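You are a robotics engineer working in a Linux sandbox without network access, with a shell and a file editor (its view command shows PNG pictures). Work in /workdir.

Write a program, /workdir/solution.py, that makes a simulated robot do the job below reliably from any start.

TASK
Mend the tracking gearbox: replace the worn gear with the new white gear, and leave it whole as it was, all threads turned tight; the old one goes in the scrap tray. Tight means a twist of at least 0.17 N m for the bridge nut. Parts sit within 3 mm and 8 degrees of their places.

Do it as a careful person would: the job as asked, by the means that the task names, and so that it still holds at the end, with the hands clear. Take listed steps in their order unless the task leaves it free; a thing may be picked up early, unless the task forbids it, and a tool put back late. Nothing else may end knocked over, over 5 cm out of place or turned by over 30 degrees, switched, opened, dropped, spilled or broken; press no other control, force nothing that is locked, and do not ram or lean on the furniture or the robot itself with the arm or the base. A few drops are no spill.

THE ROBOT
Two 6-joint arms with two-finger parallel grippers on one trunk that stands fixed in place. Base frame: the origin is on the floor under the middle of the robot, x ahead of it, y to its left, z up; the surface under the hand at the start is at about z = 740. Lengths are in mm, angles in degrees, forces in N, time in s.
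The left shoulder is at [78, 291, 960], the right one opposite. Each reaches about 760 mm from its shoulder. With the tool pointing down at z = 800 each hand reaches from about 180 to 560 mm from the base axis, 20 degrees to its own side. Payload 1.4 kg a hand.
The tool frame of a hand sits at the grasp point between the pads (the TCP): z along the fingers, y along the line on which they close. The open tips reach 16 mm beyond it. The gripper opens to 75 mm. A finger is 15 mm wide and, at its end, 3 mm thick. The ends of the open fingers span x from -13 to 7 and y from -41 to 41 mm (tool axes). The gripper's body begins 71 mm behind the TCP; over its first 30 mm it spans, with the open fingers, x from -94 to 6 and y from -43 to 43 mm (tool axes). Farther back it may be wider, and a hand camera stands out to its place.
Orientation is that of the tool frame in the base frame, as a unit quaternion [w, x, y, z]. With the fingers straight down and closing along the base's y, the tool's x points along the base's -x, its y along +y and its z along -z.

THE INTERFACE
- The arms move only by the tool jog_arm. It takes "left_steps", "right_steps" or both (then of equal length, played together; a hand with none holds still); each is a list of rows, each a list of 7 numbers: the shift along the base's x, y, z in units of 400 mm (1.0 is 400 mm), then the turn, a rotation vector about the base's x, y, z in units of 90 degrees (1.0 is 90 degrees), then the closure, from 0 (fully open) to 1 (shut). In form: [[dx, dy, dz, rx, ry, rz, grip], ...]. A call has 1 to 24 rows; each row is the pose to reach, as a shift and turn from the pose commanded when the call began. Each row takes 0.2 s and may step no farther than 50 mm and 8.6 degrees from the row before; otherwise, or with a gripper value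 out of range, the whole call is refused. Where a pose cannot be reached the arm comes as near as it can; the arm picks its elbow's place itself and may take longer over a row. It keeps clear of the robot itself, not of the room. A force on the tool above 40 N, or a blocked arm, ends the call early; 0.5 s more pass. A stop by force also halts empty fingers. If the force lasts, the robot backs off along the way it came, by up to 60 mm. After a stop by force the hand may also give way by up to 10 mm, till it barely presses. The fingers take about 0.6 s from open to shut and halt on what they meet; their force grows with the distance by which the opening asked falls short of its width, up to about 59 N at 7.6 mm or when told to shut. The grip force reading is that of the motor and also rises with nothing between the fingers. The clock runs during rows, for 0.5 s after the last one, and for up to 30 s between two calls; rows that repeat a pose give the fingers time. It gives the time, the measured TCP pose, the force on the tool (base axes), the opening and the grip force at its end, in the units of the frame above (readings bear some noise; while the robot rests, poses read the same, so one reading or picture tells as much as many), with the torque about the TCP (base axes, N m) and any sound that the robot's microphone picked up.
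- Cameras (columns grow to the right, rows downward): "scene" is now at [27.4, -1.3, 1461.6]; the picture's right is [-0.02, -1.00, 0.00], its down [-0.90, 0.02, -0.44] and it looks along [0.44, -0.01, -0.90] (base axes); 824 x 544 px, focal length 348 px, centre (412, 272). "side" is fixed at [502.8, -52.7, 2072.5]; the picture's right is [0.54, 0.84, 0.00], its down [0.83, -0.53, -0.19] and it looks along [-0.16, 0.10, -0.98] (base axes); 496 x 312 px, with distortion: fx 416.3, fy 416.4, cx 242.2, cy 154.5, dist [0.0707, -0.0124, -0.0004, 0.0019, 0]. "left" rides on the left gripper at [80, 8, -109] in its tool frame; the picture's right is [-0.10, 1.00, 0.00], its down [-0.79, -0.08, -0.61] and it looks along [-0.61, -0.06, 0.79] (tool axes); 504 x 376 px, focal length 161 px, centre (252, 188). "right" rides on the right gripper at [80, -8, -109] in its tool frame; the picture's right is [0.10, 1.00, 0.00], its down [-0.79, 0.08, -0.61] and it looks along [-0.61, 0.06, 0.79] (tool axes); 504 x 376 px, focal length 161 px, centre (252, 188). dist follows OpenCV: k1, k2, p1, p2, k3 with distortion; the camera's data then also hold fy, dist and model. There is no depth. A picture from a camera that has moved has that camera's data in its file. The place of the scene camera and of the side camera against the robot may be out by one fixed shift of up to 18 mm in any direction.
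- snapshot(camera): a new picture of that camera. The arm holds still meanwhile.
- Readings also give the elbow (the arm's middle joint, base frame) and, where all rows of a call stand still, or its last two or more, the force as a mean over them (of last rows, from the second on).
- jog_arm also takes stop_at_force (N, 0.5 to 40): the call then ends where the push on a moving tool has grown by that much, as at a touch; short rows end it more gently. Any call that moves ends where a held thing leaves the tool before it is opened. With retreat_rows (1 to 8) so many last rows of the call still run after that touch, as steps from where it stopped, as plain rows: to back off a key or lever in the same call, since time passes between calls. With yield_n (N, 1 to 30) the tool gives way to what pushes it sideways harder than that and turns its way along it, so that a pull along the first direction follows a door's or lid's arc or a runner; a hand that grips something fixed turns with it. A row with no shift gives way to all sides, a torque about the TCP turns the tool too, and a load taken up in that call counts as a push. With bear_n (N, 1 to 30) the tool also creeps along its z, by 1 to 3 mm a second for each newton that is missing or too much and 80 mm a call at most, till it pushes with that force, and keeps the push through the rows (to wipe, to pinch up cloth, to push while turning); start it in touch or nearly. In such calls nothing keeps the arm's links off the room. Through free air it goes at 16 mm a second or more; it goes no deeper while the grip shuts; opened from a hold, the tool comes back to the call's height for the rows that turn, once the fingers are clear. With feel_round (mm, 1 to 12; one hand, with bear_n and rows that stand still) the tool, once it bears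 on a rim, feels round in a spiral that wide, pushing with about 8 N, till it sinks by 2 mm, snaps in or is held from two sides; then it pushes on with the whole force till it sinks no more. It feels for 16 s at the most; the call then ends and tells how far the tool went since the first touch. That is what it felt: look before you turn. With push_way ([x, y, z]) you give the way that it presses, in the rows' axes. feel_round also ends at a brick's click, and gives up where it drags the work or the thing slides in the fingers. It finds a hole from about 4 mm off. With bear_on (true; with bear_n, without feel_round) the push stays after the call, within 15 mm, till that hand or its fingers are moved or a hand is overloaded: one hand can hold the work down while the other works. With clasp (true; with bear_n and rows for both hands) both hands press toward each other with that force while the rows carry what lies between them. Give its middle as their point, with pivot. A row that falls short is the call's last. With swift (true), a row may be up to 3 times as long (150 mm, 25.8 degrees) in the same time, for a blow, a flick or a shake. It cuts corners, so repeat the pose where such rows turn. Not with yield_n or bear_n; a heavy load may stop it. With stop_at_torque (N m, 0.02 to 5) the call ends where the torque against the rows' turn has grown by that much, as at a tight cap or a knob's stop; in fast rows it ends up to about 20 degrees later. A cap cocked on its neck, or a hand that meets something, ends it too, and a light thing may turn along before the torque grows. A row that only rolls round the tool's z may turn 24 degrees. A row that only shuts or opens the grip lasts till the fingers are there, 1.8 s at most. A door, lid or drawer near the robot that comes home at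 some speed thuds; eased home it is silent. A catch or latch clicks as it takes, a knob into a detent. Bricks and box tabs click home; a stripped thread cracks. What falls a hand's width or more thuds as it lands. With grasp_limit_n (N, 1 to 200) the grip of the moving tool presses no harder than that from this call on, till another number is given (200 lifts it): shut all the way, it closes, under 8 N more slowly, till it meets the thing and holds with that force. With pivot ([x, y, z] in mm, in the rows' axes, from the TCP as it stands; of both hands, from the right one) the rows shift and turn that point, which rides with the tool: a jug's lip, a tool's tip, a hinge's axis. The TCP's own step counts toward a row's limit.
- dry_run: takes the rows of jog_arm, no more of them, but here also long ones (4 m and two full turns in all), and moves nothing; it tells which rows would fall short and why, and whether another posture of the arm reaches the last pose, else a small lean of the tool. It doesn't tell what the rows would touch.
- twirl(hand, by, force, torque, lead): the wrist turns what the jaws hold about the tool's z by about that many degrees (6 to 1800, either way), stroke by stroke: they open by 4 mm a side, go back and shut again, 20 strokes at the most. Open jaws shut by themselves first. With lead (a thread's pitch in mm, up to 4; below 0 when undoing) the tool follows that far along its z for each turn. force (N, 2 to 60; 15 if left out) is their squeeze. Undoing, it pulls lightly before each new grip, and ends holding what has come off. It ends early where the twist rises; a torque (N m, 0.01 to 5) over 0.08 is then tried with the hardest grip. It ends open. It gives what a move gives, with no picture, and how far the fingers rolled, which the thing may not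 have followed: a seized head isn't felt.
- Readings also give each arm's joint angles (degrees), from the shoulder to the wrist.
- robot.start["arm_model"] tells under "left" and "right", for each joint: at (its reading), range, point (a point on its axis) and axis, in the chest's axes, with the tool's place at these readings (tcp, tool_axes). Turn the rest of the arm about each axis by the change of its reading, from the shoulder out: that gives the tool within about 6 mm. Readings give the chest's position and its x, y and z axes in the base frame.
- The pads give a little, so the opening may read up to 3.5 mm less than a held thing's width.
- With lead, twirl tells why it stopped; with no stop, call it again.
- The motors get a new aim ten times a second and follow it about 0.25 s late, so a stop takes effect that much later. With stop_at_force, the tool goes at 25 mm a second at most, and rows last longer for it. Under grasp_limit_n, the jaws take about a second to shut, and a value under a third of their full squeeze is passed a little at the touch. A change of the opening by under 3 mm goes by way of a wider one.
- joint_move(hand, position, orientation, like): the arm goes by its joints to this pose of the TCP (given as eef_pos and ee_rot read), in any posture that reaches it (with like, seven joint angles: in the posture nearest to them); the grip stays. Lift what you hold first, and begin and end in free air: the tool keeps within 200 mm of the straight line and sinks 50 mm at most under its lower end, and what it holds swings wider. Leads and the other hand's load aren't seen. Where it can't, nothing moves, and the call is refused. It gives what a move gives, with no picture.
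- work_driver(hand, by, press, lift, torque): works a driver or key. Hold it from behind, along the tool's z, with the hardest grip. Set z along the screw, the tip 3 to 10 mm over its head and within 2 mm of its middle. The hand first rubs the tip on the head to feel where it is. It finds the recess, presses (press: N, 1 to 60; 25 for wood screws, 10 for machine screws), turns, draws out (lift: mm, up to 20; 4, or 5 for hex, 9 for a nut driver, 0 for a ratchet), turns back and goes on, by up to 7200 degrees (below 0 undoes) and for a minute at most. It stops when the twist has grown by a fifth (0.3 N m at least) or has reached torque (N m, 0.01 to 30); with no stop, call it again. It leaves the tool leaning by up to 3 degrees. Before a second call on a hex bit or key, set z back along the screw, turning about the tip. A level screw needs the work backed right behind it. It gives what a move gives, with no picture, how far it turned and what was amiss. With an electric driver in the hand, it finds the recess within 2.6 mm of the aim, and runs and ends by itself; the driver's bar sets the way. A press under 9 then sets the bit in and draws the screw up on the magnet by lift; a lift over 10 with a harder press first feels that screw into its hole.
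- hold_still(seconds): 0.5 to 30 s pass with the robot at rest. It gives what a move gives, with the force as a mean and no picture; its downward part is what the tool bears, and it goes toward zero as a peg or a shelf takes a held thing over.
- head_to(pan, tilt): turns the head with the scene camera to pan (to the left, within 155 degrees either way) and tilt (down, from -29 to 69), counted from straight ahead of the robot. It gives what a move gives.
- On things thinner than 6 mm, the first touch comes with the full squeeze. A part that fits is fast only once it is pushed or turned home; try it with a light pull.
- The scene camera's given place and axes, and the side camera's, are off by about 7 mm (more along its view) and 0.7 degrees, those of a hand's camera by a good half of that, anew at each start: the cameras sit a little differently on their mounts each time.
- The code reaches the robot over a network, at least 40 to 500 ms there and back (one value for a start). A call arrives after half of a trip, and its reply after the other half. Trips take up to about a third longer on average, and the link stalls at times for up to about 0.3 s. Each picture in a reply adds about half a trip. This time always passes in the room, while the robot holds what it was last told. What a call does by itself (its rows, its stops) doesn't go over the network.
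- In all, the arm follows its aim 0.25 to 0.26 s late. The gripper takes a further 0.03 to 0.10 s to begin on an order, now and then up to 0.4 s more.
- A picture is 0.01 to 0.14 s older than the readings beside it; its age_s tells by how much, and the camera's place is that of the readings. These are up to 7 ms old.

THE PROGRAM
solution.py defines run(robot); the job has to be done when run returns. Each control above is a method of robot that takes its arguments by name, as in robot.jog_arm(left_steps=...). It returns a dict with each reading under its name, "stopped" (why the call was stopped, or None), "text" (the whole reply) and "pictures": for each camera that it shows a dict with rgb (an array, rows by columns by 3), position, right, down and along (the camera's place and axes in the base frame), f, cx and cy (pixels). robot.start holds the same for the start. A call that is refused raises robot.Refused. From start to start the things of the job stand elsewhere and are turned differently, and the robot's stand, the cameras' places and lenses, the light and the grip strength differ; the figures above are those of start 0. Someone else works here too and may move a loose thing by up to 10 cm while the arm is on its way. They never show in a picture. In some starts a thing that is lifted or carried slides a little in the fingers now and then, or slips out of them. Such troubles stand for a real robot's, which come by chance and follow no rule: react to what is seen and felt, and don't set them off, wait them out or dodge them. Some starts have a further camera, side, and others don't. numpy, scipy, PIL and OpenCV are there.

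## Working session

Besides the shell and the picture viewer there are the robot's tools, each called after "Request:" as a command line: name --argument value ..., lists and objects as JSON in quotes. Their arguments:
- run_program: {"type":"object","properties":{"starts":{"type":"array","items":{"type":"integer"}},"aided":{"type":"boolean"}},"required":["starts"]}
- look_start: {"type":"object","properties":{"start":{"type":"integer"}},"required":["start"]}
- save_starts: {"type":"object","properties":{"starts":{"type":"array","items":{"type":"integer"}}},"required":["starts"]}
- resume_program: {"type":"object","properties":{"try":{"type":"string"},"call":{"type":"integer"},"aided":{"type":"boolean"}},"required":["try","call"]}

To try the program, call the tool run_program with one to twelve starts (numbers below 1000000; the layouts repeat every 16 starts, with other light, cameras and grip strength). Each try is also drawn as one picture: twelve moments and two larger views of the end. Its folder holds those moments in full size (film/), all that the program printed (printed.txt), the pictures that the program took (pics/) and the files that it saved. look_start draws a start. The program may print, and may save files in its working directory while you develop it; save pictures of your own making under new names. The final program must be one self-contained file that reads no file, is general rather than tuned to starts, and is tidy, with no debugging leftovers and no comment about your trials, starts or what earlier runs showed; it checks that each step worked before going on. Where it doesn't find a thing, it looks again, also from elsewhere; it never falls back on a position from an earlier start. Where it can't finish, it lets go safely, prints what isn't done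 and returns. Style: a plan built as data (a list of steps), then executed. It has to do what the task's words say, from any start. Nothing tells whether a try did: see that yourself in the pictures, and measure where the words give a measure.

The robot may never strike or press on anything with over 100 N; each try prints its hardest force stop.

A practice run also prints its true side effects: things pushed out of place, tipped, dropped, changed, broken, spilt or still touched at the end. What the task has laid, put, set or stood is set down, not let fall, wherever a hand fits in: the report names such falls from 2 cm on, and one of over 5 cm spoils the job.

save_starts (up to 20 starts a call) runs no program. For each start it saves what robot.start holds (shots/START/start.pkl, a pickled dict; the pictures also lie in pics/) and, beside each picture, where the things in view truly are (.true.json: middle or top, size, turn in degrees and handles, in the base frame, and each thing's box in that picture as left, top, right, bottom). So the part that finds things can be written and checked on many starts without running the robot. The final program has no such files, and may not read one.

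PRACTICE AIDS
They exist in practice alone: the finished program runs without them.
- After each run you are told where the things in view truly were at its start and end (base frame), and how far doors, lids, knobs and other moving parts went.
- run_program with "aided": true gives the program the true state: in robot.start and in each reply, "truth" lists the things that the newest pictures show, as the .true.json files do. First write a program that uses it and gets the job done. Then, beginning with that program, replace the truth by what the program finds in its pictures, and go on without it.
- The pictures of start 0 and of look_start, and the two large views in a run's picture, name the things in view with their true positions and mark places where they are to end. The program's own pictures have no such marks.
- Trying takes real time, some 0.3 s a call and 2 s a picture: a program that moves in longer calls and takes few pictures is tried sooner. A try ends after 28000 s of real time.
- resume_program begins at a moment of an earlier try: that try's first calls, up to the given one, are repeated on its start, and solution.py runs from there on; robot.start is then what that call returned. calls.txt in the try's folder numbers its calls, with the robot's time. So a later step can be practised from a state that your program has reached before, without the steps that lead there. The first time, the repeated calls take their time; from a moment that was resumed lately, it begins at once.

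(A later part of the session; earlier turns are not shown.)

```bash
cd /workdir/dev; cat src/g_job.py
```

```text
# ---------------------------------------------------------------- moving the parts

class Mover(Planner):
    """Picks parts up, sets them down and slides them onto their pins."""

    def holding_at(self, place, yaw):
        """The tool's pose that brings the held part to the place; a round part is spun to suit the yaw."""
        target, kind, axis = place @ inverse(self.hold), KINDS[self.held], place[:3, 2]
        if kind.solids[0].round:
            closing, wanted = target[:3, 1], self.grip.pose(place, kind, yaw)[:3, 1]
            spin = np.arctan2(axis @ np.cross(closing, wanted), closing @ wanted)
            target = twist(np.r_[0, 0, 0, spin * axis], place[:3, 3]) @ target
        return target

    def height_over(self, place):
        """How high the held part's foot is over a place."""
        return self.place(self.held)[2, 3] - place[2, 3]

    def reach_for(self, name, grip, yaw):
        """Brings the open fingers round a part, looking on the way."""
        hand, kind, self.grip = grip.hand, KINDS[name], grip
        self.call_up(hand)
        hand.closure = 1 - (grip.width(kind) + SLACK) / hand.OPEN
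        hand.travel(shift(z=36) @ grip.pose(self.place(name), kind, yaw), self.safe_height)
        for stage in range(4):
            view = self.look(name in self.seated)
            if name in self.lying and self.watch(name, view) > (6 if stage else 15):
                raise Trouble(f"the {name} has been moved")
            target = grip.pose(self.place(name), kind, yaw)
            self.say("reach", name, difference(target, hand.tool))
            if not stage:
                hand.glide(target, 9)
            elif hand.miss(target) < 1 + 0.6 * stage:
                return
            hand.home_in(target, 1.2)
        raise Trouble(f"the fingers do not get round the {name}")

    def take_hold(self, name, grip):
        """Notes that the shut fingers hold a part, which they have centred and squared."""
        self.check_grip(name)
        hold = inverse(self.hand.tool) @ self.place(name)
        hold[1, 3] = 0
        for axis in (2, 1) if grip.side else (2,):
            hold = moved(hold, np.r_[0, 0, 0, np.cross(hold[:3, axis], hold[:3, axis] * (1, 0, 1))])
        self.forget(name)
        self.held, self.hold, self.taken = name, hold, hold

    def grope(self, target, radius, phase):
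        """Circles the held part round the target in a widening spiral, rocking it a little about its pin."""
        centre = (target @ self.hold)[:3, 3]
        rock = 0.3 / POSTS[0] if self.grip.side else 0.02
        radii, angles = np.r_[np.linspace(0.5, radius, 22), 0, 0], phase + np.arange(24) * 2 * np.pi / 7.3
        steps = radii[:, None] * np.c_[np.cos(angles), np.sin(angles), np.zeros((24, 3)), rock * np.sin(1.45 * angles)]
        self.hand.follow(self.hand.path(twist(step, centre) @ target for step in steps), touching=True)

    def slide(self, stages):
        """Slides the held part straight along its pin, groping lightly where it sticks.

        Each stage is a height over the seat and how near it must come; tells whether it got through all.
        """
        hand, name = self.hand, self.held
        seated = shift(z=-self.height_over(self.seat(name))) @ hand.tool
        for height, slack in stages:
            for attempt in range(3):
                hand.glide(shift(z=height) @ seated, 4, touching=True)
                self.unsettle()
                self.check_grip(name)
                reached = self.height_over(self.seat(name))
                self.say("slide", name, height, reached, difference(hand.tool, shift(z=height) @ seated))
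                if abs(height - reached) < slack:
                    break
                if attempt == 2:
                    return False
                self.grope(shift(z=reached + 2.5 * np.sign(height - reached)) @ seated, 2 + attempt, 2.4 * attempt)
        return True

    def draw_off(self):
        """Draws the held part up off its pin; one that sticks is eased back and left there."""
        name, kind, start = self.held, KINDS[self.held], self.hand.tool
        foot, clear = self.height_over(self.seat(name)), kind.pin - kind.seat[2] + 9
        if not self.slide((height, 6) for height in np.linspace(foot, clear, int(abs(clear - foot) / 20) + 2)[1:]):
            self.hand.glide(start, 4, touching=True)
            self.forget(name)
            raise Trouble(f"the {name} sticks on its pin")

    def lift(self):
        """Lifts the held part straight up, clear of everything."""
        self.hand.rise(self.safe_height, 6)
        self.look()

    def pick(self, name, grip):
        seated = name in self.seated
        self.reach_for(name, grip, self.yaw_for(name, grip, self.place(name)))
        self.hand.follow([0.0])
        self.take_hold(name, grip)
        if seated:
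            self.draw_off()
        self.lift()

    def let_go(self):
        """Opens the fingers and draws them up."""
        hand = self.hand
        hand.follow([hand.joints, min(hand.gap + SLACK, hand.OPEN)], touching=True)
        self.held = None
        hand.rise(self.safe_height)

    def put_down(self, spot):
        """Sets the held part down on the spot, lets go, and checks that it lies there."""
        hand, name = self.hand, self.held
        yaw = self.yaw_for(name, self.grip, spot)
        hand.travel(self.holding_at(shift(z=30) @ spot, yaw), self.safe_height)
        self.look()
        hand.glide(self.holding_at(shift(z=-2.5) @ spot, yaw), 6, touching=True)
        self.check_grip(name)
        self.say("down", name, self.height_over(spot))
        if self.height_over(spot) > 9:
            raise Trouble(f"something is in the way of the {name}")
        self.lying[name] = shift(z=-self.height_over(spot)) @ self.place(name)
        self.let_go()
        self.watch(name, self.look())

    def park(self):
        """Lays the held part on a free spot of the board."""
        self.put_down(self.choose_move(self.held, level(self.place(self.held)), self.grip)[1])

    def relay(self, name, goal=None):
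        """Moves a part to a free spot; one that was turned up on the way has to be looked at afresh."""
        source = self.place(name)
        grip, spot = self.choose_move(name, source, goal=goal)
        self.say("relay", name, grip.hand.side, grip.lean, np.degrees(tilt(source)), np.degrees(tilt(spot)))
        self.pick(name, grip)
        self.put_down(spot)
        if tilt(source) > np.radians(45):
            self.forget(name)

    def fetch(self, name, goal):
        """Picks a part up so that it can go to the goal; one that lies askew or awkwardly is laid elsewhere first."""
        for _ in range(5):
            place = self.locate(name)
            grips = self.choose_grips(name, [place, goal]) if tilt(place) < np.radians(6) else []
            if grips:
                return self.pick(name, grips[0][1])
            self.relay(name, goal)
        raise Trouble(f"no hand can take the {name} to its place")

    def lower_onto_pin(self):
        """Aims the held part over its pin and slides it down; each time it does not go on, aims a little aside."""
        hand, name, kind = self.hand, self.held, KINDS[self.held]
        yaw, top = self.yaw_for(name, self.grip, self.seat(name)), kind.pin - kind.seat[2]
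        depths = np.linspace(top - 7, kind.lands - 3, int((top - kind.lands) / 18) + 2)
        stages = [(top - 7, 3.5)] + [(height, 6) for height in depths[1:]]
        hand.travel(self.holding_at(self.seat(name, top + 16), yaw), self.safe_height)
        self.look(True)
        for attempt in range(8):
            aside = shift(*np.sqrt(max(attempt - 1, 0)) * np.array([np.cos(2.4 * attempt), np.sin(2.4 * attempt)]))
            hand.glide(aside @ self.holding_at(self.seat(name, top + 4), yaw), 4)
            self.look(True)
            hand.home_in(aside @ self.holding_at(self.seat(name, top + 3), yaw), 0.6)
            self.say("aimed", name)
            if self.slide(stages):
                return
            wrong = self.height_over(self.seat(name, top))
            if abs(wrong) < 6:  # it rests on the pin's top, which tells how it truly sits in the fingers
                self.hold = self.taken = inverse(hand.tool) @ shift(z=-wrong) @ self.place(name)
            self.draw_off()
        raise Trouble(f"the {name} does not go onto its pin")


class Turner(Mover):
    """Turns the nuts, stroke by stroke. A falling yaw screws a nut down."""
    TIGHT = 0.17  # N m
    MARGINS = (0.13, 0.04)  # added to that for the thread's friction and the noise: in full, and at the least

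    def yaw_on(self, name):
        """The tool's yaw, counted without a break across the whole stroke."""
        bearing = self.hand.bearing(self.seat(name))
        return bearing + (np.degrees(heading(self.hand.tool)) - bearing + 180) % 360 - 180

    def circle(self, name, to, pitch=0.0, press=0.0):
        """A joint path round a nut from the present yaw to another, following a thread of that pitch."""
        now = self.yaw_on(name)
        yaws = np.linspace(now, to, int(abs(to - now) / 24) + 2)
        heights = np.clip(self.seated[name] + pitch * (yaws - now) / 360, 0, THREAD) - press * (yaws != now)
        return self.hand.path(self.grip.pose(self.seat(name, height), KINDS[name], yaw) for yaw, height in zip(yaws, heights))

    def swing_to(self, name, to):
        """Opens the fingers and takes them round the nut to a yaw; the picture checks the count of its turns."""
        hand = self.hand
        hand.follow([hand.joints, KINDS[name].width + SLACK] + self.circle(name, to), swift=True)
        counted = np.clip(self.seated[name], 0, THREAD)
        seen = self.height_on_pin(self.look(True), name, counted)
        if seen is not None and abs(seen - counted) > 2:
            self.seated[name] = np.clip(seen, 0, THREAD)

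    def get_round(self, name):
        """Brings the open fingers round a nut; gives the swing that turns it."""
        self.call_up(self.choose_swing(name).grip.hand)
        swing = self.choose_swing(name)
        self.reach_for(name, swing.grip, swing.middle)
        return swing

    def stroke(self, name, to, press=0.0, **options):
        """Shuts the fingers on a nut and turns it to a yaw; tells whether nothing stopped it."""
        before, path = self.yaw_on(name), self.circle(name, to, PITCH, press)
        done = self.hand.follow([path[0], 0.0] + path[1:], touching=True, swift=True, **options)
        self.seated[name] += PITCH * (self.yaw_on(name) - before) / 360
        self.unsettle()
        self.say("stroke", name, self.seated[name], done)
        self.check_grip(name)
        return done

    def comes_off(self, name):
        """Pulls lightly on the gripped nut and keeps it if it follows; else goes back down."""
        hand, before, height = self.hand, self.hand.tool, self.seated[name]
        self.take_hold(name, self.grip)
        hand.glide(shift(z=11) @ before, 4, touching=True)
        self.say("pull", name, hand.tool[2, 3] - before[2, 3])
        if hand.tool[2, 3] - before[2, 3] < 5.5:
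            hand.glide(before, 4, touching=True)
            self.held, self.seated[name] = None, height
        return self.held is not None

    def tighten(self, name, swing):
        """Turns a nut on in small steps; tells whether it came to resist hard enough.

        The joints' friction is measured first, with the fingers open. Where the twist stays
        level for some steps, the fingers are slipping on the nut, and the least margin has to do.
        """
        hand, place, torques = self.hand, self.place(name), [0.0] * 3
        yaw, last, step = min(swing.high, swing.middle + 70) - 8, max(swing.low, swing.middle - 70), 4

        def torque_at(yaw):
            hand.follow(hand.path([self.grip.pose(place, KINDS[name], yaw)]) * 6, touching=True)
            self.say("torque", name, yaw - swing.middle, self.yaw_on(name) - swing.middle, self.seated[name])
            return hand.torque
        self.swing_to(name, yaw + 8)
        friction = np.mean([torque_at(yaw + 4), torque_at(yaw)])
        hand.follow([0.0])
        self.unsettle()
        while yaw - step >= last:
            yaw -= step
            torques.append(torque_at(yaw) - friction)
            self.seated[name] -= PITCH * step / 360
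            self.check_grip(name)
            if np.mean(torques[-2:]) > self.TIGHT + self.MARGINS[0] or min(torques[-4:]) > self.TIGHT + self.MARGINS[1]:
                return True
            step = 10 if torques[-1] < self.TIGHT / 2 else 4
        return False


# ---------------------------------------------------------------- the steps of the plan

class Job(Turner):
    """Each step goes on from whatever state an earlier attempt has left, and checks its result."""
    MOST_TURNS = THREAD / PITCH + 5

    def unscrew(self, name):
        """Undoes a nut and lifts it off its stud."""
        swing = self.get_round(name)
        self.swing_to(name, swing.high)
        for _ in range(int(self.MOST_TURNS * 360 / (swing.high - swing.low))):
            self.swing_to(name, swing.low)
            last = self.seated[name] + PITCH * (swing.middle - swing.low) / 360 > THREAD + 0.15 * PITCH
            self.stroke(name, swing.middle if last else swing.high)
            if last and self.comes_off(name):
                return self.lift()
        raise Trouble(f"the {name} does not come off")

    def take_off(self, name):
        """Lays a part of the gearbox flat on the board."""
        self.locate(name)
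        if name in self.seated and KINDS[name].lands:
            self.unscrew(name)
        if name == self.held:
            self.park()
        for _ in range(5):
            place = self.locate(name)
            if tilt(place) < np.radians(6) and abs(place[2, 3] - self.board[2, 3]) < 3:
                return
            self.relay(name)
        raise Trouble(f"the {name} does not come to lie flat on the board")

    def scrap(self, name):
        """Lays a part in the scrap tray."""
        def floor():
            return self.locate("tray") @ shift(z=TRAY[0].high)
        if name != self.held:
            if self.in_tray(self.locate(name)):
                return
            self.fetch(name, floor())
        hand = self.hand
        hand.travel(self.holding_at(shift(z=60) @ floor(), self.yaw_for(name, self.grip, floor())), self.safe_height)
        self.watch("tray", self.look())
        self.put_down(floor())
        if not self.in_tray(self.lying[name]):
            raise Trouble(f"the {name} does not lie in the tray")

    def check_scrap(self, name):
        """Sees that a part still lies in the scrap tray, and else lays it there again."""
        self.scrap(name)
        view = self.peer_at(self.lying[name][:3, 3], 100)
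        self.watch("tray", view)
        self.watch(name, view)

    def fit_on(self, name):
        """Puts a part on its pin and lets it go there."""
        kind = KINDS[name]
        if self.held:
            self.park()
        self.locate(name)
        if self.seated.get(name, np.inf) <= kind.lands:
            return
        self.fetch(name, self.seat(name))
        self.lower_onto_pin()
        self.seated[name] = kind.lands
        self.let_go()
        height = self.height_on_pin(self.look(True), name, kind.lands)
        if height is None:
            self.forget(name)
            raise Trouble(f"the {name} is not on its pin")
        if height > kind.lands + 2.5:
            self.seated[name] = height
            raise Trouble(f"the {name} has not gone home")

    def screw_down(self, name):
        """Runs a nut down its stud in long strokes, and turns it tight in small steps."""
        self.fit_on(name)
        swing = self.get_round(name)
        self.swing_to(name, swing.low)
        for _ in range(int(2 * self.MOST_TURNS * 360 / (swing.high - swing.low))):
            self.swing_to(name, swing.high)
            spare = 360 * (self.seated[name] / PITCH - 0.4)
            free = spare > 20 and self.stroke(name, max(swing.low, swing.high - spare), 3.0, stop_at_torque=0.6)
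            if not free and self.tighten(name, swing):
                break
        else:
            raise Trouble(f"the {name} does not go tight")
        self.swing_to(name, swing.middle)
        self.let_go()
        if self.seated[name] > 2:
            self.unscrew(name)
            raise Trouble(f"the {name} went on crooked")

    def withdraw(self):
        """Takes the working hand clear of the work; unless it holds a part, its fingers open first."""
        if self.hand:
            if not self.held:
                self.let_go()
            self.rest(self.hand)

    def recover(self):
        """After a step went wrong: frees the hand unless it holds a part, and looks at everything anew."""
        self.snags[self.grip] += 1
        if self.held:
            self.hand.follow([0.0])
            if not self.has_between_fingers(self.held):
                self.forget(self.held)
        self.withdraw()
        if self.board is not None:
            self.review()

    def carry_out(self, step, *things):
        """Tries a step a few times; gives what went wrong the last time, or None once it has worked."""
        self.snags.clear()
        for attempt in range(8):
            try:
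                if attempt:
                    self.recover()
                step(self, *things)
                return None
            except (Trouble, self.robot.Refused, np.linalg.LinAlgError) as error:
                trouble = error
                self.say("TROUBLE", None, error)
        return trouble

    def give_up(self):
        """Sets down what the hand holds and takes it clear."""
        if self.held:
            self.park()
        self.withdraw()


PLAN = [
    ("find the gearbox", Job.survey),
    ("undo the right nut and lay it aside", Job.take_off, "right nut"),
    ("undo the left nut and lay it aside", Job.take_off, "left nut"),
    ("take the plate off", Job.take_off, "plate"),
    ("take the orange gear off", Job.take_off, "orange gear"),
    ("take the blue gear off", Job.take_off, "blue gear"),
    ("put the worn gear in the scrap tray", Job.scrap, "worn gear"),
    ("fit the white gear", Job.fit_on, "white gear"),
    ("put the blue gear back", Job.fit_on, "blue gear"),
    ("put the orange gear back", Job.fit_on, "orange gear"),
    ("put the plate back", Job.fit_on, "plate"),
    ("put the left nut on", Job.fit_on, "left nut"),
    ("screw the left nut tight", Job.screw_down, "left nut"),
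    ("put the right nut on", Job.fit_on, "right nut"),
    ("screw the right nut tight", Job.screw_down, "right nut"),
    ("see that the worn gear is still in the tray", Job.check_scrap, "worn gear"),
    ("take the hands clear", Job.withdraw),
]


def run(robot):
    job = Job(robot)
    for number, (words, *step) in enumerate(PLAN):
        trouble = job.carry_out(*step)
        job.say("MARK", None, number, words)
        if trouble:
            job.carry_out(Job.give_up)
            print(f"Could not {words}: {trouble}.")
            print("Not done: " + "; ".join(later[0] for later in PLAN[number:]) + ".")
            return
    print("The gearbox is mended.")
```

```bash
cd /workdir; ls runs | tail -15; cat dev/exp/drop.py; cat dev/t28.py; cat dev/lib.py | head -60
```

```text
013_start37
014_start12
014_start28
015_start0
015_start1
015_start10
015_start11
015_start2
015_start3
015_start4
015_start5
015_start6
015_start7
015_start8
015_start9
import traceback
def drop_somewhere(job, name, rng, mode):
    """Own practice drop: carries the part somewhere and opens the fingers."""
    job.fetch(name, job.place(name)); hand = job.hand
    for _ in range(200):
        x, y = (rng.uniform(-25, 25), rng.uniform(-115, 115)) if mode == "box" else (rng.uniform(-95, 60), rng.uniform(-230, 230))
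        if name == "plate": x, y = x, y * 0.5
        P = job.board @ shift(x, y, 0)
        if mode != "box" and clearance(P[None, :3, 3] + 20 * UP, job.obstacles()) < 25: continue
        lean = rng.uniform(-35, 45) if name != "plate" else job.grip.lean
        yaw = hand.bearing(P) + rng.uniform(-90, 90) if name != "plate" else np.degrees(heading(hand.tool)) + rng.uniform(-15, 15)
        T = pose(pointing_down(yaw, lean), P[:3, 3] + UP * (145 if mode == "box" else rng.uniform(110, 145)))
        if hand.room_at(T) > 8 and apply(T, hand_points(40))[:, 0].min() > 180 and clearance(apply(T, hand_points(40)), job.obstacles()) > 30: break
    hand.travel(T, job.safe_height); hand.follow([70.0]); hand.follow([0.0]); job.robot.hold_still(seconds=1.0)
    print("DROPPED", DEV["calls"], name, mode, (x, y), "lean", lean)
def main(robot):
    job = Job(robot); n = start_number(); rng = np.random.default_rng(n)
    def do(*step):
        t = job.carry_out(*step); print("RESULT", step[0].__name__, step[1:], t, DEV["calls"], DEV.get("time")); return t
    do(Job.survey)
    name = ("right nut", "white gear", "right nut", "plate")[n % 4] if n % 12 != 7 else "white gear"
    for part in {"right nut": ["right nut"], "white gear": ["white gear"], "plate": ["right nut", "left nut", "plate"]}[name]:
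        if do(Job.take_off, part): return
    for k in range(8):
        if DEV["time"] > 800: break
        try: drop_somewhere(job, name, rng, "box" if k % 3 == 2 else "board")
        except Trouble as e: print("could not drop", e)
        job.recover()
        if do(Job.take_off, name): return
        print("NOW", truth_of(job, name))
def run(robot):
    out = sys.stdout; sys.stdout = open("trace.txt", "w", buffering=1)
    try: main(Spy(robot))
    except Exception: traceback.print_exc(file=sys.stdout)
    finally:
        dump(); sys.stdout = out
        T = open("trace.txt").read()
        print(T.count("DROPPED"), "drops", T.count("NOW"), "ok;", T.strip().split("\n")[-1][:150], [t[1][-30:] for t in DEV.get("troubles", [])])
from show import *
src=open('src/z_dev.py').read(); exec(src[src.index('def restore'):src.index('def tell')]); DEV={}
L=load('013_start29'); P=pictures(L)
for n in (503,512,525,535):
    job=restore(None,f'/workdir/runs/013_start29/state_{n}.pkl'); h=job.hand
    v=View(P[n]); v.hide(hand_hulls(h.gap),inverse(h.mount)); job.forget('left nut')
    opts=[]; Bench.say=lambda s,l,name,*w: opts.extend(w[-1]) if l=='hunt' else None
    t0=time.time(); p=job.hunt(v,'left nut',job.board[:3,3],400)
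    T=[t for t in [x for x in L['log'] if x[0]==n][0][3]['truth'] if 'centre' in t]
    o=np.array([t for t in T if 'chassis' in t['name']][0]['centre'])-(0,0,45)
    print(n,'%.1fs'%(time.time()-t0),[(np.array(t['centre'])-o,t['yaw'],t['tilt']) for t in T if 'nut' in t['name']])
    for s,p in sorted(opts[1:],key=lambda o:-o[0])[:7]: print('   %.2f'%s,apply(inverse(job.gearbox)@p,(0,0,7.4)),p[:3,2])
import glob,os,pickle,json,sys,time
_d=os.path.dirname(os.path.abspath(__file__))
exec(compile(''.join(open(f).read() for f in sorted(glob.glob(_d+'/src/[a-y]_*.py'))),'src','exec'))
Bench.say=Hand.say=lambda *a: None
from mont import mont,scat
np.set_printoptions(precision=2,suppress=True,linewidth=180)
def start(s): return pickle.load(open(f'/workdir/shots/{s}/start.pkl','rb'))
def truth(s):
    T={}
    for f in glob.glob(f'/workdir/shots/{s}/pics/*.true.json'):
        for t in json.load(open(f))['things']:
            if 'centre' in t: T[t['name']]=t
    return T
```

```bash
cd /workdir/runs; for s in 1 3; do echo "=== $s"; grep -v -E '^  [0-9]+ (true|home|reach|confirm|hold|slide|stroke|on pin) ' 015_start$s/trace.txt | cut -c1-190 | head -60; done
```

```text
=== 1
RESULT survey () None 5 6.6
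RESULT take_off ('white gear',) None 5 6.6
DROPPED 41 white gear board (-85.33581523176929, 65.01095780411248) lean 33.210627078452546
  48 review  380 0.9 [-0.   0.   0.   0.1 -0.   0.1] L gap 75.0 Fz 1 Mz 0.03 | chassis moved [0. 0. 0.] yaw 0 tilt 0
  62 hunt white gear span 400 score 1.96 rival 1.71 | true [-80  75   9] yaw 105 tilt 0 err [ 1.8 -1.1 -0.1] mytilt 0.2
  65 hunt white gear span 70 score 1.58 rival 0.00 | true [-80  75   9] yaw 105 tilt 0 err [ 1.2 -0.5 -0.1] mytilt 0.2
RESULT take_off ('white gear',) None 65 102.0
NOW | true [-80  75   9] yaw 105 tilt 0 err [ 1.2 -0.5 -0.1] mytilt 0.2
   NOTE 83 heard: thud
DROPPED 85 white gear board (-72.07208445333174, 147.02829079486742) lean 19.66295248026057
  92 review  379 0.9 [-0.  -0.  -0.   0.   0.   0.1] L gap 14.1 Fz 2 Mz 0.04 | chassis moved [0. 0. 0.] yaw 0 tilt 0
  96 hunt white gear span 400 score 2.00 rival 1.76 | true [-68 149   9] yaw 167 tilt 0 err [ 0.6 -0.7 -0.1] mytilt 0.1
  100 hunt white gear span 70 score 1.61 rival 0.93 | true [-68 149   9] yaw 167 tilt 0 err [-0.8  0.4  0.1] mytilt 0.2
RESULT take_off ('white gear',) None 100 155.9
NOW | true [-68 149   9] yaw 167 tilt 0 err [-0.8  0.4  0.1] mytilt 0.2
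DROPPED 123 white gear box (18.064174808883422, 86.60353217581351) lean 2.7527775487032216
  129 review  376 0.89 [ 0.  -0.  -0.   0.   0.   0.1] L gap 14.1 Fz 2 Mz -0.03 | chassis moved [0. 0. 0.] yaw 0 tilt 0
  133 hunt white gear span 400 nothing; best [np.float32(0.96)] | unknown; true [(array([109., 119.,   9.]), 0)]
  138 hunt white gear span 400 score 1.68 rival 1.63 | true [109 119   9] yaw -121 tilt 0 err [-1.   0.5  0.1] mytilt 0.1
  144 hunt white gear span 70 score 1.85 rival 1.13 | true [109 119   9] yaw -121 tilt 0 err [-0.3 -0.8  0.2] mytilt 0.0
RESULT take_off ('white gear',) None 144 225.2
NOW | true [109 119   9] yaw -121 tilt 0 err [-0.3 -0.8  0.2] mytilt 0.0
DROPPED 176 white gear board (-2.466901768817749, 192.13843829861986) lean 20.17041243576648
  183 review  378 0.89 [-0.   0.   0.   0.   0.   0.1] L gap 14.1 Fz 2 Mz -0.02 | chassis moved [0. 0. 0.] yaw 0 tilt 0
  187 hunt white gear span 400 score 1.99 rival 1.72 | true [ -1 189   9] yaw -118 tilt 0 err [ 1.5 -0.8 -0.1] mytilt 0.2
  190 hunt white gear span 70 score 1.90 rival 1.39 | true [ -1 189   9] yaw -118 tilt 0 err [ 0.5 -0.2 -0.1] mytilt 0.3
RESULT take_off ('white gear',) None 190 296.8
NOW | true [ -1 189   9] yaw -118 tilt 0 err [ 0.5 -0.2 -0.1] mytilt 0.3
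   NOTE 208 heard: thud
DROPPED 210 white gear board (-74.43207388024797, 2.7898643635115548) lean 27.806823407756724
  217 review  385 0.91 [-0.1 -0.   0.   0.   0.   0.1] L gap 14.1 Fz 0 Mz -0.02 | chassis moved [0. 0. 0.] yaw 0 tilt 0
  220 hunt white gear span 400 score 1.84 rival 1.81 | true [-74  -6   9] yaw 156 tilt 0 err [ 0.1  1.1 -0. ] mytilt 0.2
  223 hunt white gear span 70 score 1.98 rival 1.68 | true [-74  -6   9] yaw 156 tilt 0 err [ 0.   0.3 -0.1] mytilt 0.2
RESULT take_off ('white gear',) None 223 351.2
NOW | true [-74  -6   9] yaw 156 tilt 0 err [ 0.   0.3 -0.1] mytilt 0.2
DROPPED 242 white gear box (1.281476158112703, -80.71895462473611) lean 42.197419518378865
  247 review  381 0.9 [ 0.  -0.   0.   0.   0.   0.1] L gap 14.1 Fz 0 Mz -0.02 | chassis moved [0. 0. 0.] yaw 0 tilt 0
  250 hunt white gear span 400 score 1.72 rival 1.66 | true [  80 -120    9] yaw -154 tilt 180 err [ 0.1  0.2 -0.2] mytilt 179.9
  256 hunt white gear span 70 score 1.91 rival 1.61 | true [  80 -120    9] yaw -154 tilt 180 err [-0.6 -0.3 -0.2] mytilt 179.6
  256 relay white gear right 155 179.63 100.0 R gap 75.0 Fz 1 Mz 0.03 | true [  80 -120    9] yaw -154 tilt 180 err [-0.6 -0.3 -0.2] mytilt 179.6
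   NOTE 283 stops so far: 1, the hardest at 40 N
   NOTE 283 stopped in row 7 (right hand): the force on the tool passed its limit at 40 N (the readings are from after the stop); the commanded pose is now the measured one
   NOTE 285 stops so far: 1, the hardest at 40 N
   NOTE 286 stops so far: 1, the hardest at 40 N
   NOTE 287 stops so far: 1, the hardest at 40 N
   NOTE 288 stops so far: 1, the hardest at 40 N
   NOTE 289 stops so far: 1, the hardest at 40 N
   NOTE 290 stops so far: 1, the hardest at 40 N
   NOTE 291 stops so far: 1, the hardest at 40 N
   NOTE 292 stops so far: 1, the hardest at 40 N
   NOTE 293 stops so far: 1, the hardest at 40 N
   NOTE 294 stops so far: 1, the hardest at 40 N
   NOTE 296 stops so far: 1, the hardest at 40 N
   NOTE 297 stops so far: 1, the hardest at 40 N
   NOTE 298 stops so far: 1, the hardest at 40 N
   NOTE 299 stops so far: 1, the hardest at 40 N
   NOTE 300 stops so far: 2, the hardest at 41 N
   NOTE 300 stopped in row 7 (right hand): the force on the tool passed its limit at 41 N (the readings are from after the stop); the commanded pose is now the measured one
   NOTE 301 stops so far: 2, the hardest at 41 N
   NOTE 302 stops so far: 2, the hardest at 41 N
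=== 3
RESULT survey () None 5 7.3
  127 pull right nut 5.86 L gap 23.4 Fz -2 Mz -0.02 | true [   0 -105   96] yaw -47 tilt 1 err [-0.2  1.   0.2] mytilt 0.5
  136 down right nut -0.67 L gap 23.4 Fz 1 Mz 0.01 | true [-102  -38    8] yaw -47 tilt 1 err [-5.6 -0.4 -1.3] mytilt 0.4
RESULT take_off ('right nut',) None 141 208.1
  216 pull left nut 20.07 L gap 23.7 Fz -2 Mz -0.03 | true [  5 106 115] yaw 43 tilt 1 err [-0.6 -1.7 -4.5] mytilt 1.2
  223 down left nut -0.95 L gap 23.7 Fz 1 Mz 0.05 | true [-35 198  10] yaw 55 tilt 1 err [ 2.1  1.  -3.5] mytilt 0.4
RESULT take_off ('left nut',) None 228 351.9
  228 relay plate left 18 0.0 0.0 L gap 37.8 Fz -2 Mz 0.02 | true [ 0  0 74] yaw -90 tilt 0 err [0. 0. 0.] mytilt 0.0
  247 down plate 0.68 L gap 22.9 Fz 4 Mz -0.01 | true [-82 159   4] yaw -90 tilt 0 err [-0.7 -0.2 -0.3] mytilt 0.0
RESULT take_off ('plate',) None 251 384.8
   NOTE 264 heard: thud
DROPPED 266 plate board (-94.76903705613039, 108.89586319627492) lean 10
  273 review  313 0.87 [ 1.4 -0.2 -0.   0.1 -0.  -0.1] L gap 14.1 Fz 0 Mz -0.01 | chassis moved [2. 0. 0.] yaw 0 tilt 0
  276 hunt plate span 400 score 1.62 rival 1.51 | true [-87 103   3] yaw -94 tilt 0 err [ 0.3 -1.3 -0.1] mytilt 0.3
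  280 hunt plate span 70 score 1.45 rival 1.37 | true [-87 103   3] yaw -94 tilt 0 err [-0.4 -0.  -0.1] mytilt 0.1
RESULT take_off ('plate',) None 280 428.5
NOW | true [-87 103   3] yaw -94 tilt 0 err [-0.4 -0.  -0.1] mytilt 0.1
DROPPED 298 plate board (-81.84131031435246, -70.48865626293168) lean 10
  303 review  319 0.89 [ 1.4 -0.2 -0.   0.1 -0.  -0.1] L gap 14.1 Fz 2 Mz -0.05 | chassis moved [2. 0. 0.] yaw 0 tilt 0
  307 hunt plate span 400 score 1.45 rival 1.27 | true [-82 -73   3] yaw -94 tilt 0 err [178.7 -31.7  78. ] mytilt 4.3
  313 hunt plate span 70 nothing; best [np.float32(0.16)] | unknown; true [(array([-80., -73.,   3.]), 0)]
  320 hunt plate span 70 nothing; best [np.float32(0.36)] | unknown; true [(array([-80., -73.,   3.]), 0)]
  327 hunt plate span 70 nothing; best [np.float32(0.42)] | unknown; true [(array([-80., -73.,   3.]), 0)]
  334 hunt plate span 400 score 1.20 rival 1.18 | true [-82 -73   3] yaw -94 tilt 0 err [ -4.2 -24.1   5.3] mytilt 16.0
  341 hunt plate span 70 nothing; best [np.float32(1.0)] | unknown; true [(array([-80., -73.,   3.]), 0)]
  347 hunt plate span 70 score 1.27 rival 1.22 | true [-82 -73   3] yaw -94 tilt 0 err [ -6.1 -20.2   6.7] mytilt 15.5
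  347 relay plate right 34 15.5 0.0 L gap 74.9 Fz 1 Mz -0.02 | true [-82 -73   3] yaw -94 tilt 0 err [ -6.1 -20.2   6.7] mytilt 15.5
TROUBLE 365 Trouble('the plate has been moved')
MARK trouble: call 365, sim 581 s, real 959 s
  373 review  318 0.89 [ 1.4 -0.2 -0.   0.1 -0.  -0.1] L gap 74.9 Fz 1 Mz 0.03 | chassis moved [2. 0. 0.] yaw 0 tilt 0
RESULT take_off ('plate',) None 373 592.6
NOW | true [-82 -73   3] yaw -94 tilt 0 err [ 0.   1.5 -1.6] mytilt 4.8
could not drop the plate cannot be moved to a free spot
  374 review  314 0.87 [ 1.4 -0.2 -0.   0.1 -0.  -0.1] L gap 74.9 Fz 1 Mz 0.03 | chassis moved [2. 0. 0.] yaw 0 tilt 0
RESULT take_off ('plate',) None 374 592.6
NOW | true [-82 -73   3] yaw -94 tilt 0 err [ 0.   1.5 -1.6] mytilt 4.8
could not drop the plate cannot be moved to a free spot
  375 review  315 0.88 [ 1.4 -0.2 -0.   0.1 -0.  -0.1] L gap 74.9 Fz 1 Mz 0.03 | chassis moved [2. 0. 0.] yaw 0 tilt 0
RESULT take_off ('plate',) None 375 592.6
NOW | true [-82 -73   3] yaw -94 tilt 0 err [ 0.   1.5 -1.6] mytilt 4.8
could not drop the plate cannot be moved to a free spot
  376 review  318 0.89 [ 1.4 -0.2 -0.   0.1 -0.  -0.1] L gap 74.9 Fz 1 Mz 0.03 | chassis moved [2. 0. 0.] yaw 0 tilt 0
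RESULT take_off ('plate',) None 376 592.6
NOW | true [-82 -73   3] yaw -94 tilt 0 err [ 0.   1.5 -1.6] mytilt 4.8
could not drop the plate cannot be moved to a free spot
  377 review  318 0.89 [ 1.4 -0.2 -0.   0.1 -0.  -0.1] L gap 74.9 Fz 1 Mz 0.03 | chassis moved [2. 0. 0.] yaw 0 tilt 0
RESULT take_off ('plate',) None 377 592.6
NOW | true [-82 -73   3] yaw -94 tilt 0 err [ 0.   1.5 -1.6] mytilt 4.8
could not drop the plate cannot be moved to a free spot
  378 review  311 0.87 [ 1.4 -0.2 -0.   0.1 -0.  -0.1] L gap 74.9 Fz 1 Mz 0.03 | chassis moved [2. 0. 0.] yaw 0 tilt 0
RESULT take_off ('plate',) None 378 592.6
NOW | true [-82 -73   3] yaw -94 tilt 0 err [ 0.   1.5 -1.6] mytilt 4.8
could not drop the plate cannot be moved to a free spot
  379 review  318 0.89 [ 1.4 -0.2 -0.   0.1 -0.  -0.1] L gap 74.9 Fz 1 Mz 0.03 | chassis moved [2. 0. 0.] yaw 0 tilt 0
RESULT take_off ('plate',) None 379 592.6
NOW | true [-82 -73   3] yaw -94 tilt 0 err [ 0.   1.5 -1.6] mytilt 4.8
```

```bash
cd /workdir/runs; for s in 5 6 11; do echo "=== $s"; grep -v -E '^  [0-9]+ (true|home|reach|confirm|hold|slide|stroke|on pin|review|down|pull) |stops so far|^MARK|^NOW|^RESULT|heard' 015_start$s/trace.txt | cut -c1-150 | uniq | head -44; done
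```

```text
=== 5
DROPPED 39 white gear board (-86.64074113084325, -53.650314838661615) lean -2.3221435664001078
  51 hunt white gear span 400 score 2.03 rival 1.78 | true [-90 -50   9] yaw -115 tilt 0 err [-0.   0.1  0. ] mytilt 0.1
  54 hunt white gear span 70 score 1.92 rival 1.52 | true [-90 -50   9] yaw -115 tilt 0 err [-0.1  0.3  0.1] mytilt 0.2
DROPPED 77 white gear board (55.99885995518457, 182.93169972993246) lean 32.538483008699274
  97 hunt white gear span 400 score 1.91 rival 1.61 | true [ 69 189   9] yaw -127 tilt 0 err [ 3.1 -0.3 -0.1] mytilt 0.2
  102 hunt white gear span 70 score 1.67 rival 1.11 | true [ 69 189   9] yaw -127 tilt 0 err [ 0.8 -0.3  0.1] mytilt 0.0
DROPPED 121 white gear box (-13.634073741954595, 90.95309506524899) lean 34.7756374419468
  129 hunt white gear span 400 score 1.93 rival 1.76 | true [-97  87   9] yaw -31 tilt 180 err [ 0.4  0.  -0.1] mytilt 179.9
  132 hunt white gear span 70 score 1.90 rival 1.50 | true [-97  87   9] yaw -31 tilt 180 err [ 0.2  0.6 -0.1] mytilt 179.9
  189 relay white gear right 135 179.89 90.0 L gap 75.1 Fz 1 Mz 0.05 | true [-97  87   9] yaw -31 tilt 180 err [ 0.2  0.6 -0.1] mytilt 179.9
   NOTE 196 right hand out of reach, approached as far as the arm can: row 23 (row 23: the arm would meet the robot's body; short by 17.0 mm and 0.0 d
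TROUBLE 196 Trouble('the right hand did not get there (out of reach)')
  255 relay white gear right -135 179.89 90.0 L gap 75.1 Fz 2 Mz -0.06 | true [-97  87   9] yaw -31 tilt 180 err [ 0.2  0.6 -0.1] mytilt 179.9
  289 hunt white gear span 400 score 1.95 rival 1.62 | true [  42 -264   27] yaw -11 tilt 90 err [ 0.2 -0.3  1.2] mytilt 90.1
  292 hunt white gear span 70 score 1.42 rival 1.19 | true [  42 -264   27] yaw -11 tilt 90 err [-23.8   1.4   1.4] mytilt 90.0
  292 relay white gear right 42 89.99 0.0 R gap 75.1 Fz 2 Mz 0.01 | true [  42 -264   27] yaw -11 tilt 90 err [-23.8   1.4   1.4] mytilt 90.0
TROUBLE 298 Trouble('the white gear is not where it was')
  307 hunt white gear span 400 score 2.01 rival 1.73 | true [  34 -296    9] yaw -24 tilt 180 err [ 1.  -0.8 -0.1] mytilt 179.8
  310 hunt white gear span 70 score 1.94 rival 1.45 | true [  34 -296    9] yaw -24 tilt 180 err [ 1.5 -1.   0.3] mytilt 179.9
  310 relay white gear right 140 179.92 90.0 R gap 75.1 Fz 2 Mz 0.04 | true [  34 -296    9] yaw -24 tilt 180 err [ 1.5 -1.   0.3] mytilt 179.9
  335 hunt white gear span 400 score 1.95 rival 1.80 | true [  76 -272   27] yaw 166 tilt 90 err [ 1.1 -0.5  1.1] mytilt 90.0
  338 hunt white gear span 70 score 1.73 rival 0.00 | true [  76 -272   27] yaw 166 tilt 90 err [ 0.9 -1.   0.9] mytilt 89.8
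  338 relay white gear right 55 89.83 5.0 R gap 75.1 Fz 2 Mz 0.03 | true [  76 -272   27] yaw 166 tilt 90 err [ 0.9 -1.   0.9] mytilt 89.8
  366 hunt white gear span 400 score 1.98 rival 1.79 | true [  81 -276    9] yaw 142 tilt 0 err [ 2.8 -0.9 -0.1] mytilt 0.2
  369 hunt white gear span 70 score 1.98 rival 1.25 | true [  81 -276    9] yaw 142 tilt 0 err [ 0.7 -1.  -0. ] mytilt 0.2
DROPPED 388 white gear board (14.661812937262482, -229.44814555005883) lean 5.269117244293156
  400 hunt white gear span 400 score 1.82 rival 1.80 | true [  15 -229   21] yaw 132 tilt 29 err [ 2.8  0.4 -5.1] mytilt 28.2
  403 hunt white gear span 70 score 1.83 rival 1.52 | true [  15 -229   21] yaw 132 tilt 29 err [-0.5 -0.5  0.4] mytilt 29.9
  403 relay white gear right 26 29.9 0.0 R gap 74.5 Fz 1 Mz 0.03 | true [  15 -229   21] yaw 132 tilt 29 err [-0.5 -0.5  0.4] mytilt 29.9
TROUBLE 411 Trouble('the white gear has been moved')
DROPPED 434 white gear board (-45.94992645230403, -161.44225157456432) lean 20.880959225464863
  444 hunt white gear span 400 score 1.99 rival 1.78 | true [ -39 -163    9] yaw 123 tilt 0 err [-0.1  0.2 -0. ] mytilt 0.1
  447 hunt white gear span 70 score 1.88 rival 1.62 | true [ -39 -163    9] yaw 123 tilt 0 err [-0.5  0.2 -0. ] mytilt 0.2
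DROPPED 470 white gear box (-13.224177134691429, -41.44952950679415) lean 28.990362084396267
  479 hunt white gear span 400 score 1.45 rival 1.28 | true [ -5 -36  86] yaw 121 tilt 0 err [-7.4 -6.4  7.5] mytilt 3.4
  482 hunt white gear span 70 nothing; best [np.float32(1.06)] | unknown; true [(array([ -5., -36.,  86.]), 0)]
  487 hunt white gear span 70 score 1.77 rival 1.60 | true [ -5 -36  86] yaw 121 tilt 0 err [ 0.2 -3.6  2.6] mytilt 1.8
  487 relay white gear right 10 1.83 0.0 R gap 75.1 Fz 1 Mz -0.05 | true [ -5 -36  86] yaw 121 tilt 0 err [ 0.2 -3.6  2.6] mytilt 1.8
DROPPED 533 white gear board (4.345721929603201, -180.73883177684823) lean 20.377781971586387
  544 hunt white gear span 400 score 1.98 rival 1.72 | true [   6 -181    9] yaw 124 tilt 0 err [-0.4  0.  -0. ] mytilt 0.1
  547 hunt white gear span 70 score 1.97 rival 1.55 | true [   6 -181    9] yaw 124 tilt 0 err [-1.4 -1.2  2.3] mytilt 2.9
DROPPED 565 white gear board (-0.05974035437665748, 202.86044861159684) lean 44.3341373592157
  576 hunt white gear span 400 score 2.02 rival 1.76 | true [  0 221   9] yaw -154 tilt 0 err [0.8 0.1 0. ] mytilt 0.1
  579 hunt white gear span 70 score 1.93 rival 1.22 | true [-21 291   9] yaw -156 tilt 0 err [ 0.8  0.9 -0. ] mytilt 0.2
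=== 6
DROPPED 112 right nut board (-86.98196904251483, 161.08801953204204) lean -34.288335557165226
  120 hunt right nut span 400 score 1.63 rival 1.57 | true [-90 100   7] yaw -172 tilt 180 err [-3.3  2.   5.4] mytilt 90.0
  124 hunt right nut span 70 score 1.70 rival 1.58 | true [-90 100   7] yaw -172 tilt 180 err [-1.3  1.4  0.4] mytilt 180.0
  130 relay right nut left -130 179.97 90.0 L gap 75.0 Fz 2 Mz 0.00 | true [-90 100   7] yaw -172 tilt 180 err [-1.3  1.4  0.4] mytilt 180.0
TROUBLE 146 Trouble('the right nut has been moved')
  165 relay right nut left -130 179.88 90.0 L gap 52.1 Fz -2 Mz 0.05 | true [-90 100   7] yaw -172 tilt 180 err [-16.3  -5.4  -1.3] mytilt 179.9
TROUBLE 184 Trouble('the right nut has been moved')
  200 relay right nut left -130 179.93 90.0 L gap 52.1 Fz -3 Mz 0.00 | true [-90 100   7] yaw -172 tilt 180 err [-10.3  -8.2  -0.5] mytilt 179.9
TROUBLE 205 Trouble('the right nut is not where it was')
  215 hunt right nut span 400 score 1.56 rival 1.44 | true [-90 100   7] yaw -172 tilt 180 err [-3.7  3.   5.4] mytilt 90.0
  218 hunt right nut span 70 score 1.72 rival 1.44 | true [-90 100   7] yaw -172 tilt 180 err [-0.1  2.1  0.3] mytilt 180.0
  224 relay right nut left -130 179.99 90.0 L gap 75.0 Fz 1 Mz -0.05 | true [-90 100   7] yaw -172 tilt 180 err [-0.1  2.1  0.3] mytilt 180.0
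TROUBLE 239 Trouble('the right nut has been moved')
  259 relay right nut left -130 179.93 90.0 L gap 52.1 Fz -1 Mz 0.03 | true [-90 100   7] yaw -172 tilt 180 err [-15.9  -7.2  -1.1] mytilt 179.9
TROUBLE 274 Trouble('the right nut has been moved')
  280 relay right nut left -130 179.88 90.0 L gap 52.1 Fz -2 Mz 0.04 | true [-90 100   7] yaw -172 tilt 180 err [ 8.7 -1.   1.6] mytilt 179.9
  310 hunt right nut span 400 score 1.59 rival 1.37 | true [-75 209  12] yaw 176 tilt 90 err [-0.2  1.3  0.4] mytilt 90.0
  314 hunt right nut span 70 score 1.64 rival 1.40 | true [-75 209  12] yaw 176 tilt 90 err [4.6 2.6 0.2] mytilt 90.0
  314 relay right nut left -45 90.04 5.0 L gap 75.0 Fz 2 Mz 0.01 | true [-75 209  12] yaw 176 tilt 90 err [4.6 2.6 0.2] mytilt 90.0
TROUBLE 331 Trouble('the fingers do not get round the right nut')
  339 relay right nut left -45 90.01 5.0 L gap 52.1 Fz -2 Mz 0.03 | true [-75 209  12] yaw 176 tilt 90 err [10.9  8.6  0.9] mytilt 90.0
TROUBLE 355 Trouble('the fingers do not get round the right nut')
  362 relay right nut left -45 89.98 5.0 L gap 52.1 Fz 0 Mz 0.04 | true [-75 209  12] yaw 176 tilt 90 err [10.2  7.9  0.7] mytilt 90.0
  398 hunt right nut span 400 score 1.66 rival 1.66 | true [-88 276   7] yaw -39 tilt 0 err [-0.4  1.   0.4] mytilt 0.0
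  401 hunt right nut span 70 score 1.86 rival 1.65 | true [-88 276   7] yaw -39 tilt 0 err [2.4 1.2 0.3] mytilt 0.0
DROPPED 424 right nut board (-62.84691373791892, 160.93819030379746) lean -0.4004150675975353
  434 hunt right nut span 400 score 1.64 rival 1.45 | true [-113  120   13] yaw -58 tilt 90 err [ 0.1  0.2 -0.7] mytilt 90.0
  437 hunt right nut span 70 score 1.83 rival 1.50 | true [-115   61   13] yaw 25 tilt 90 err [ 1.5  1.6 -0.7] mytilt 90.0
  449 relay right nut left 95 90.01 90.0 L gap 75.0 Fz 1 Mz 0.05 | true [-115   61   13] yaw 25 tilt 90 err [ 1.5  1.6 -0.7] mytilt 90.0
TROUBLE 454 Trouble('the right nut is not where it was')
  463 hunt right nut span 400 score 1.21 rival 1.16 | true [-115   61   13] yaw 25 tilt 90 err [-1.6  3.7 -0.7] mytilt 90.0
  466 hunt right nut span 70 score 1.87 rival 1.60 | true [-115   61   13] yaw 25 tilt 90 err [ 3.5  0.5 -0.7] mytilt 90.0
  466 relay right nut left -40 90.03 0.0 L gap 75.0 Fz 2 Mz -0.03 | true [-115   61   13] yaw 25 tilt 90 err [ 3.5  0.5 -0.7] mytilt 90.0
  495 hunt right nut span 400 score 1.66 rival 1.56 | true [-72 178   7] yaw 156 tilt 0 err [-2.4  0.8  5.4] mytilt 90.0
  498 hunt right nut span 70 score 1.74 rival 1.65 | true [-72 178   7] yaw 156 tilt 0 err [2.4 1.2 0.3] mytilt 0.0
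DROPPED 520 right nut box (-15.683184066108524, -0.6283800694610591) lean 25.757326145786806
  530 hunt right nut span 400 score 1.51 rival 1.49 | true [-10  -4  84] yaw 118 tilt 0 err [ 1.6 -0.8 -0.7] mytilt 4.6
  535 hunt right nut span 70 score 1.62 rival 1.50 | true [-10  -4  84] yaw 118 tilt 0 err [ 1.1 -0.7 -0.6] mytilt 0.8
TROUBLE 535 Trouble('the plate cannot be moved to a free spot')
TROUBLE 544 Trouble('the plate cannot be moved to a free spot')
TROUBLE 545 Trouble('the plate cannot be moved to a free spot')
TROUBLE 546 Trouble('the plate cannot be moved to a free spot')
TROUBLE 547 Trouble('the plate cannot be moved to a free spot')
TROUBLE 548 Trouble('the plate cannot be moved to a free spot')
=== 11
  230 relay plate left 34 0.0 0.0 L gap 37.8 Fz -2 Mz 0.03 | true [ 1  0 74] yaw -90 tilt 0 err [-1. -0.  0.] mytilt 0.0
   NOTE 243 stopped in row 5 (left hand): the held thing left the tool; the commanded pose is now the measured one
TROUBLE 243 Trouble('the plate is not between the fingers')
  252 hunt plate span 400 nothing; best [np.float32(1.05)] | unknown; true [(array([ 1.,  1., 74.]), 0)]
  257 hunt plate span 400 score 1.34 rival 1.17 | true [ 0  1 74] yaw -90 tilt 0 err [ 0.2 -0.2 -0. ] mytilt 0.3
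  262 hunt plate span 70 score 1.39 rival 1.09 | true [ 0  1 74] yaw -90 tilt 0 err [-0.1 -0.7 -0.1] mytilt 0.2
  262 relay plate left 26 0.0 0.0 L gap 75.1 Fz 1 Mz 0.00 | true [ 0  1 74] yaw -90 tilt 0 err [ 0. -1.  0.] mytilt 0.0
DROPPED 308 plate board (-75.07161857077406, -0.16609163877356536) lean 10
  320 hunt plate span 400 score 1.19 rival 1.03 | true [-77  -3   3] yaw -87 tilt 0 err [ 5.4 -1.9 -0.8] mytilt 0.3
  326 hunt plate span 70 score 1.35 rival 1.26 | true [-77  -3   3] yaw -87 tilt 0 err [ 54.7 -12.4  75.6] mytilt 2.4
  326 relay plate left 18 2.44 0.0 L gap 75.1 Fz 0 Mz -0.01 | true [-77  -3   3] yaw -87 tilt 0 err [ 54.7 -12.4  75.6] mytilt 2.4
TROUBLE 332 Trouble('the plate is not where it was')
  341 hunt plate span 400 score 1.48 rival 1.15 | true [-77  -3   3] yaw -87 tilt 0 err [ 3.4 -0.6 -0.7] mytilt 0.3
  347 hunt plate span 70 score 1.20 rival 1.14 | true [-77  -3   3] yaw -87 tilt 0 err [ 1.7 -0.5 -0.4] mytilt 0.2
DROPPED 371 plate board (-72.07145689049433, 98.48853528088497) lean 10
  382 hunt plate span 400 score 1.83 rival 1.57 | true [-61  92   3] yaw -107 tilt 0 err [ 2.8 -1.5 -0.8] mytilt 14.4
  387 hunt plate span 70 score 1.70 rival 1.48 | true [-61  92   3] yaw -107 tilt 0 err [ 5.5 -0.7 -0.7] mytilt 13.7
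TROUBLE 387 Trouble('the plate cannot be moved to a free spot')
TROUBLE 393 Trouble('the plate cannot be moved to a free spot')
TROUBLE 394 Trouble('the plate cannot be moved to a free spot')
TROUBLE 395 Trouble('the plate cannot be moved to a free spot')
TROUBLE 396 Trouble('the plate cannot be moved to a free spot')
TROUBLE 397 Trouble('the plate cannot be moved to a free spot')
TROUBLE 398 Trouble('the plate cannot be moved to a free spot')
TROUBLE 399 Trouble('the plate cannot be moved to a free spot')
```

```bash
cd /workdir/dev; cat show.py; cat mont.py | head -30
```

```text
from lib import *
from PIL import Image,ImageDraw
def load(run): return pickle.load(open(f'/workdir/runs/{run}/log.pkl','rb'))
def pictures(L): return {n:list(r['pictures'].values())[0] for n,name,kw,r in L['log'] if name=='snapshot'}
def overlay(pic,fits,scale=2,guess=False,crop=None):
    v=View(pic); im=Image.fromarray(np.asarray(pic['rgb'],np.uint8)); im=im.resize((im.width*scale,im.height*scale),Image.BICUBIC); d=ImageDraw.Draw(im)
    for f in fits:
        v.free=np.unpackbits(f['free'])[:v.free.size].reshape(v.free.shape).astype(np.float32)
        S=[Solid(*x) for x in f['solids']]; O=[(T,[Solid(*x) for x in SS]) for T,SS in f['others']]
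        for fr,col in ([(f['guess'],(255,0,255))] if guess else [])+[(f['frame'],(0,255,0))]:
            p,px,n,c=v.visible_edges(fr,S,O)
            for a,b in (px+.5)*scale-.5: d.point((round(a),round(b)),fill=col)
    if crop: im=im.crop([c*scale for c in crop])
    return im
if __name__=='__main__':
    import argparse
    ap=argparse.ArgumentParser(); ap.add_argument('run'); ap.add_argument('pics',nargs='*',type=int); ap.add_argument('-s',type=int,default=1); ap.add_argument('-c',type=int,default=3); ap.add_argument('-g',action='store_true'); ap.add_argument('-n',action='store_true'); ap.add_argument('--crop',type=int,nargs=4)
    a=ap.parse_args(); L=load(a.run); P=pictures(L)
    ns=a.pics or list(P)
    print(list(P))
    ims=[overlay(P[n],[] if a.n else [f for f in L['fits'] if f['pic']==n],a.s,a.g,a.crop) for n in ns]
    for f in L['fits']:
        if f['pic'] in ns: print(f['pic'],f['solids'][0][1],f['matched'],round(f['share'],2))
    mont(ims,a.c,labels=ns)
import sys,pickle,numpy as np
from PIL import Image,ImageDraw
def pics(run):
    L=pickle.load(open(f'/workdir/runs/{run}/log.pkl','rb'))
    return [(c,r0,r['pictures'][c]) for k,c,r0,r in L if k=='snap']
def mont(ims,cols,out='/workdir/pics/z.png',scale=1,labels=None):
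    ims=[Image.fromarray(i) if isinstance(i,np.ndarray) else i for i in ims]
    w=int(max(i.width for i in ims)*scale);h=int(max(i.height for i in ims)*scale)
    W=Image.new('RGB',(w*cols,h*((len(ims)+cols-1)//cols)))
    for k,i in enumerate(ims):
        i=i.resize((int(i.width*scale),int(i.height*scale)),Image.BICUBIC)
        ImageDraw.Draw(i).text((3,3),str(labels[k] if labels else k),fill=(255,255,0))
        W.paste(i,(w*(k%cols),h*(k//cols)))
    W.save(out)
def scat(series,cols,w=330,h=260,out='/workdir/pics/z.png'):
    ims=[]
    for name,x,y in series:
        im=Image.new('RGB',(w,h),'white');d=ImageDraw.Draw(im);x=np.array(x,float);y=np.array(y,float)
        X=30+(x-x.min())/(np.ptp(x)+1e-9)*(w-40);Y=h-20-(y-y.min())/(np.ptp(y)+1e-9)*(h-40)
        for a,b in zip(X,Y):d.ellipse([a-2,b-2,a+2,b+2],fill='blue')
        d.text((60,2),name,fill='red');d.text((0,14),'%.2f'%y.max(),fill='black');d.text((0,h-28),'%.2f'%y.min(),fill='black');d.text((30,h-12),'%.2f'%x.min(),fill='black');d.text((w-45,h-12),'%.2f'%x.max(),fill='black');d.rectangle([0,0,w-1,h-1],outline='gray');ims.append(im)
    mont(ims,cols,out,labels=['']*len(ims))
```

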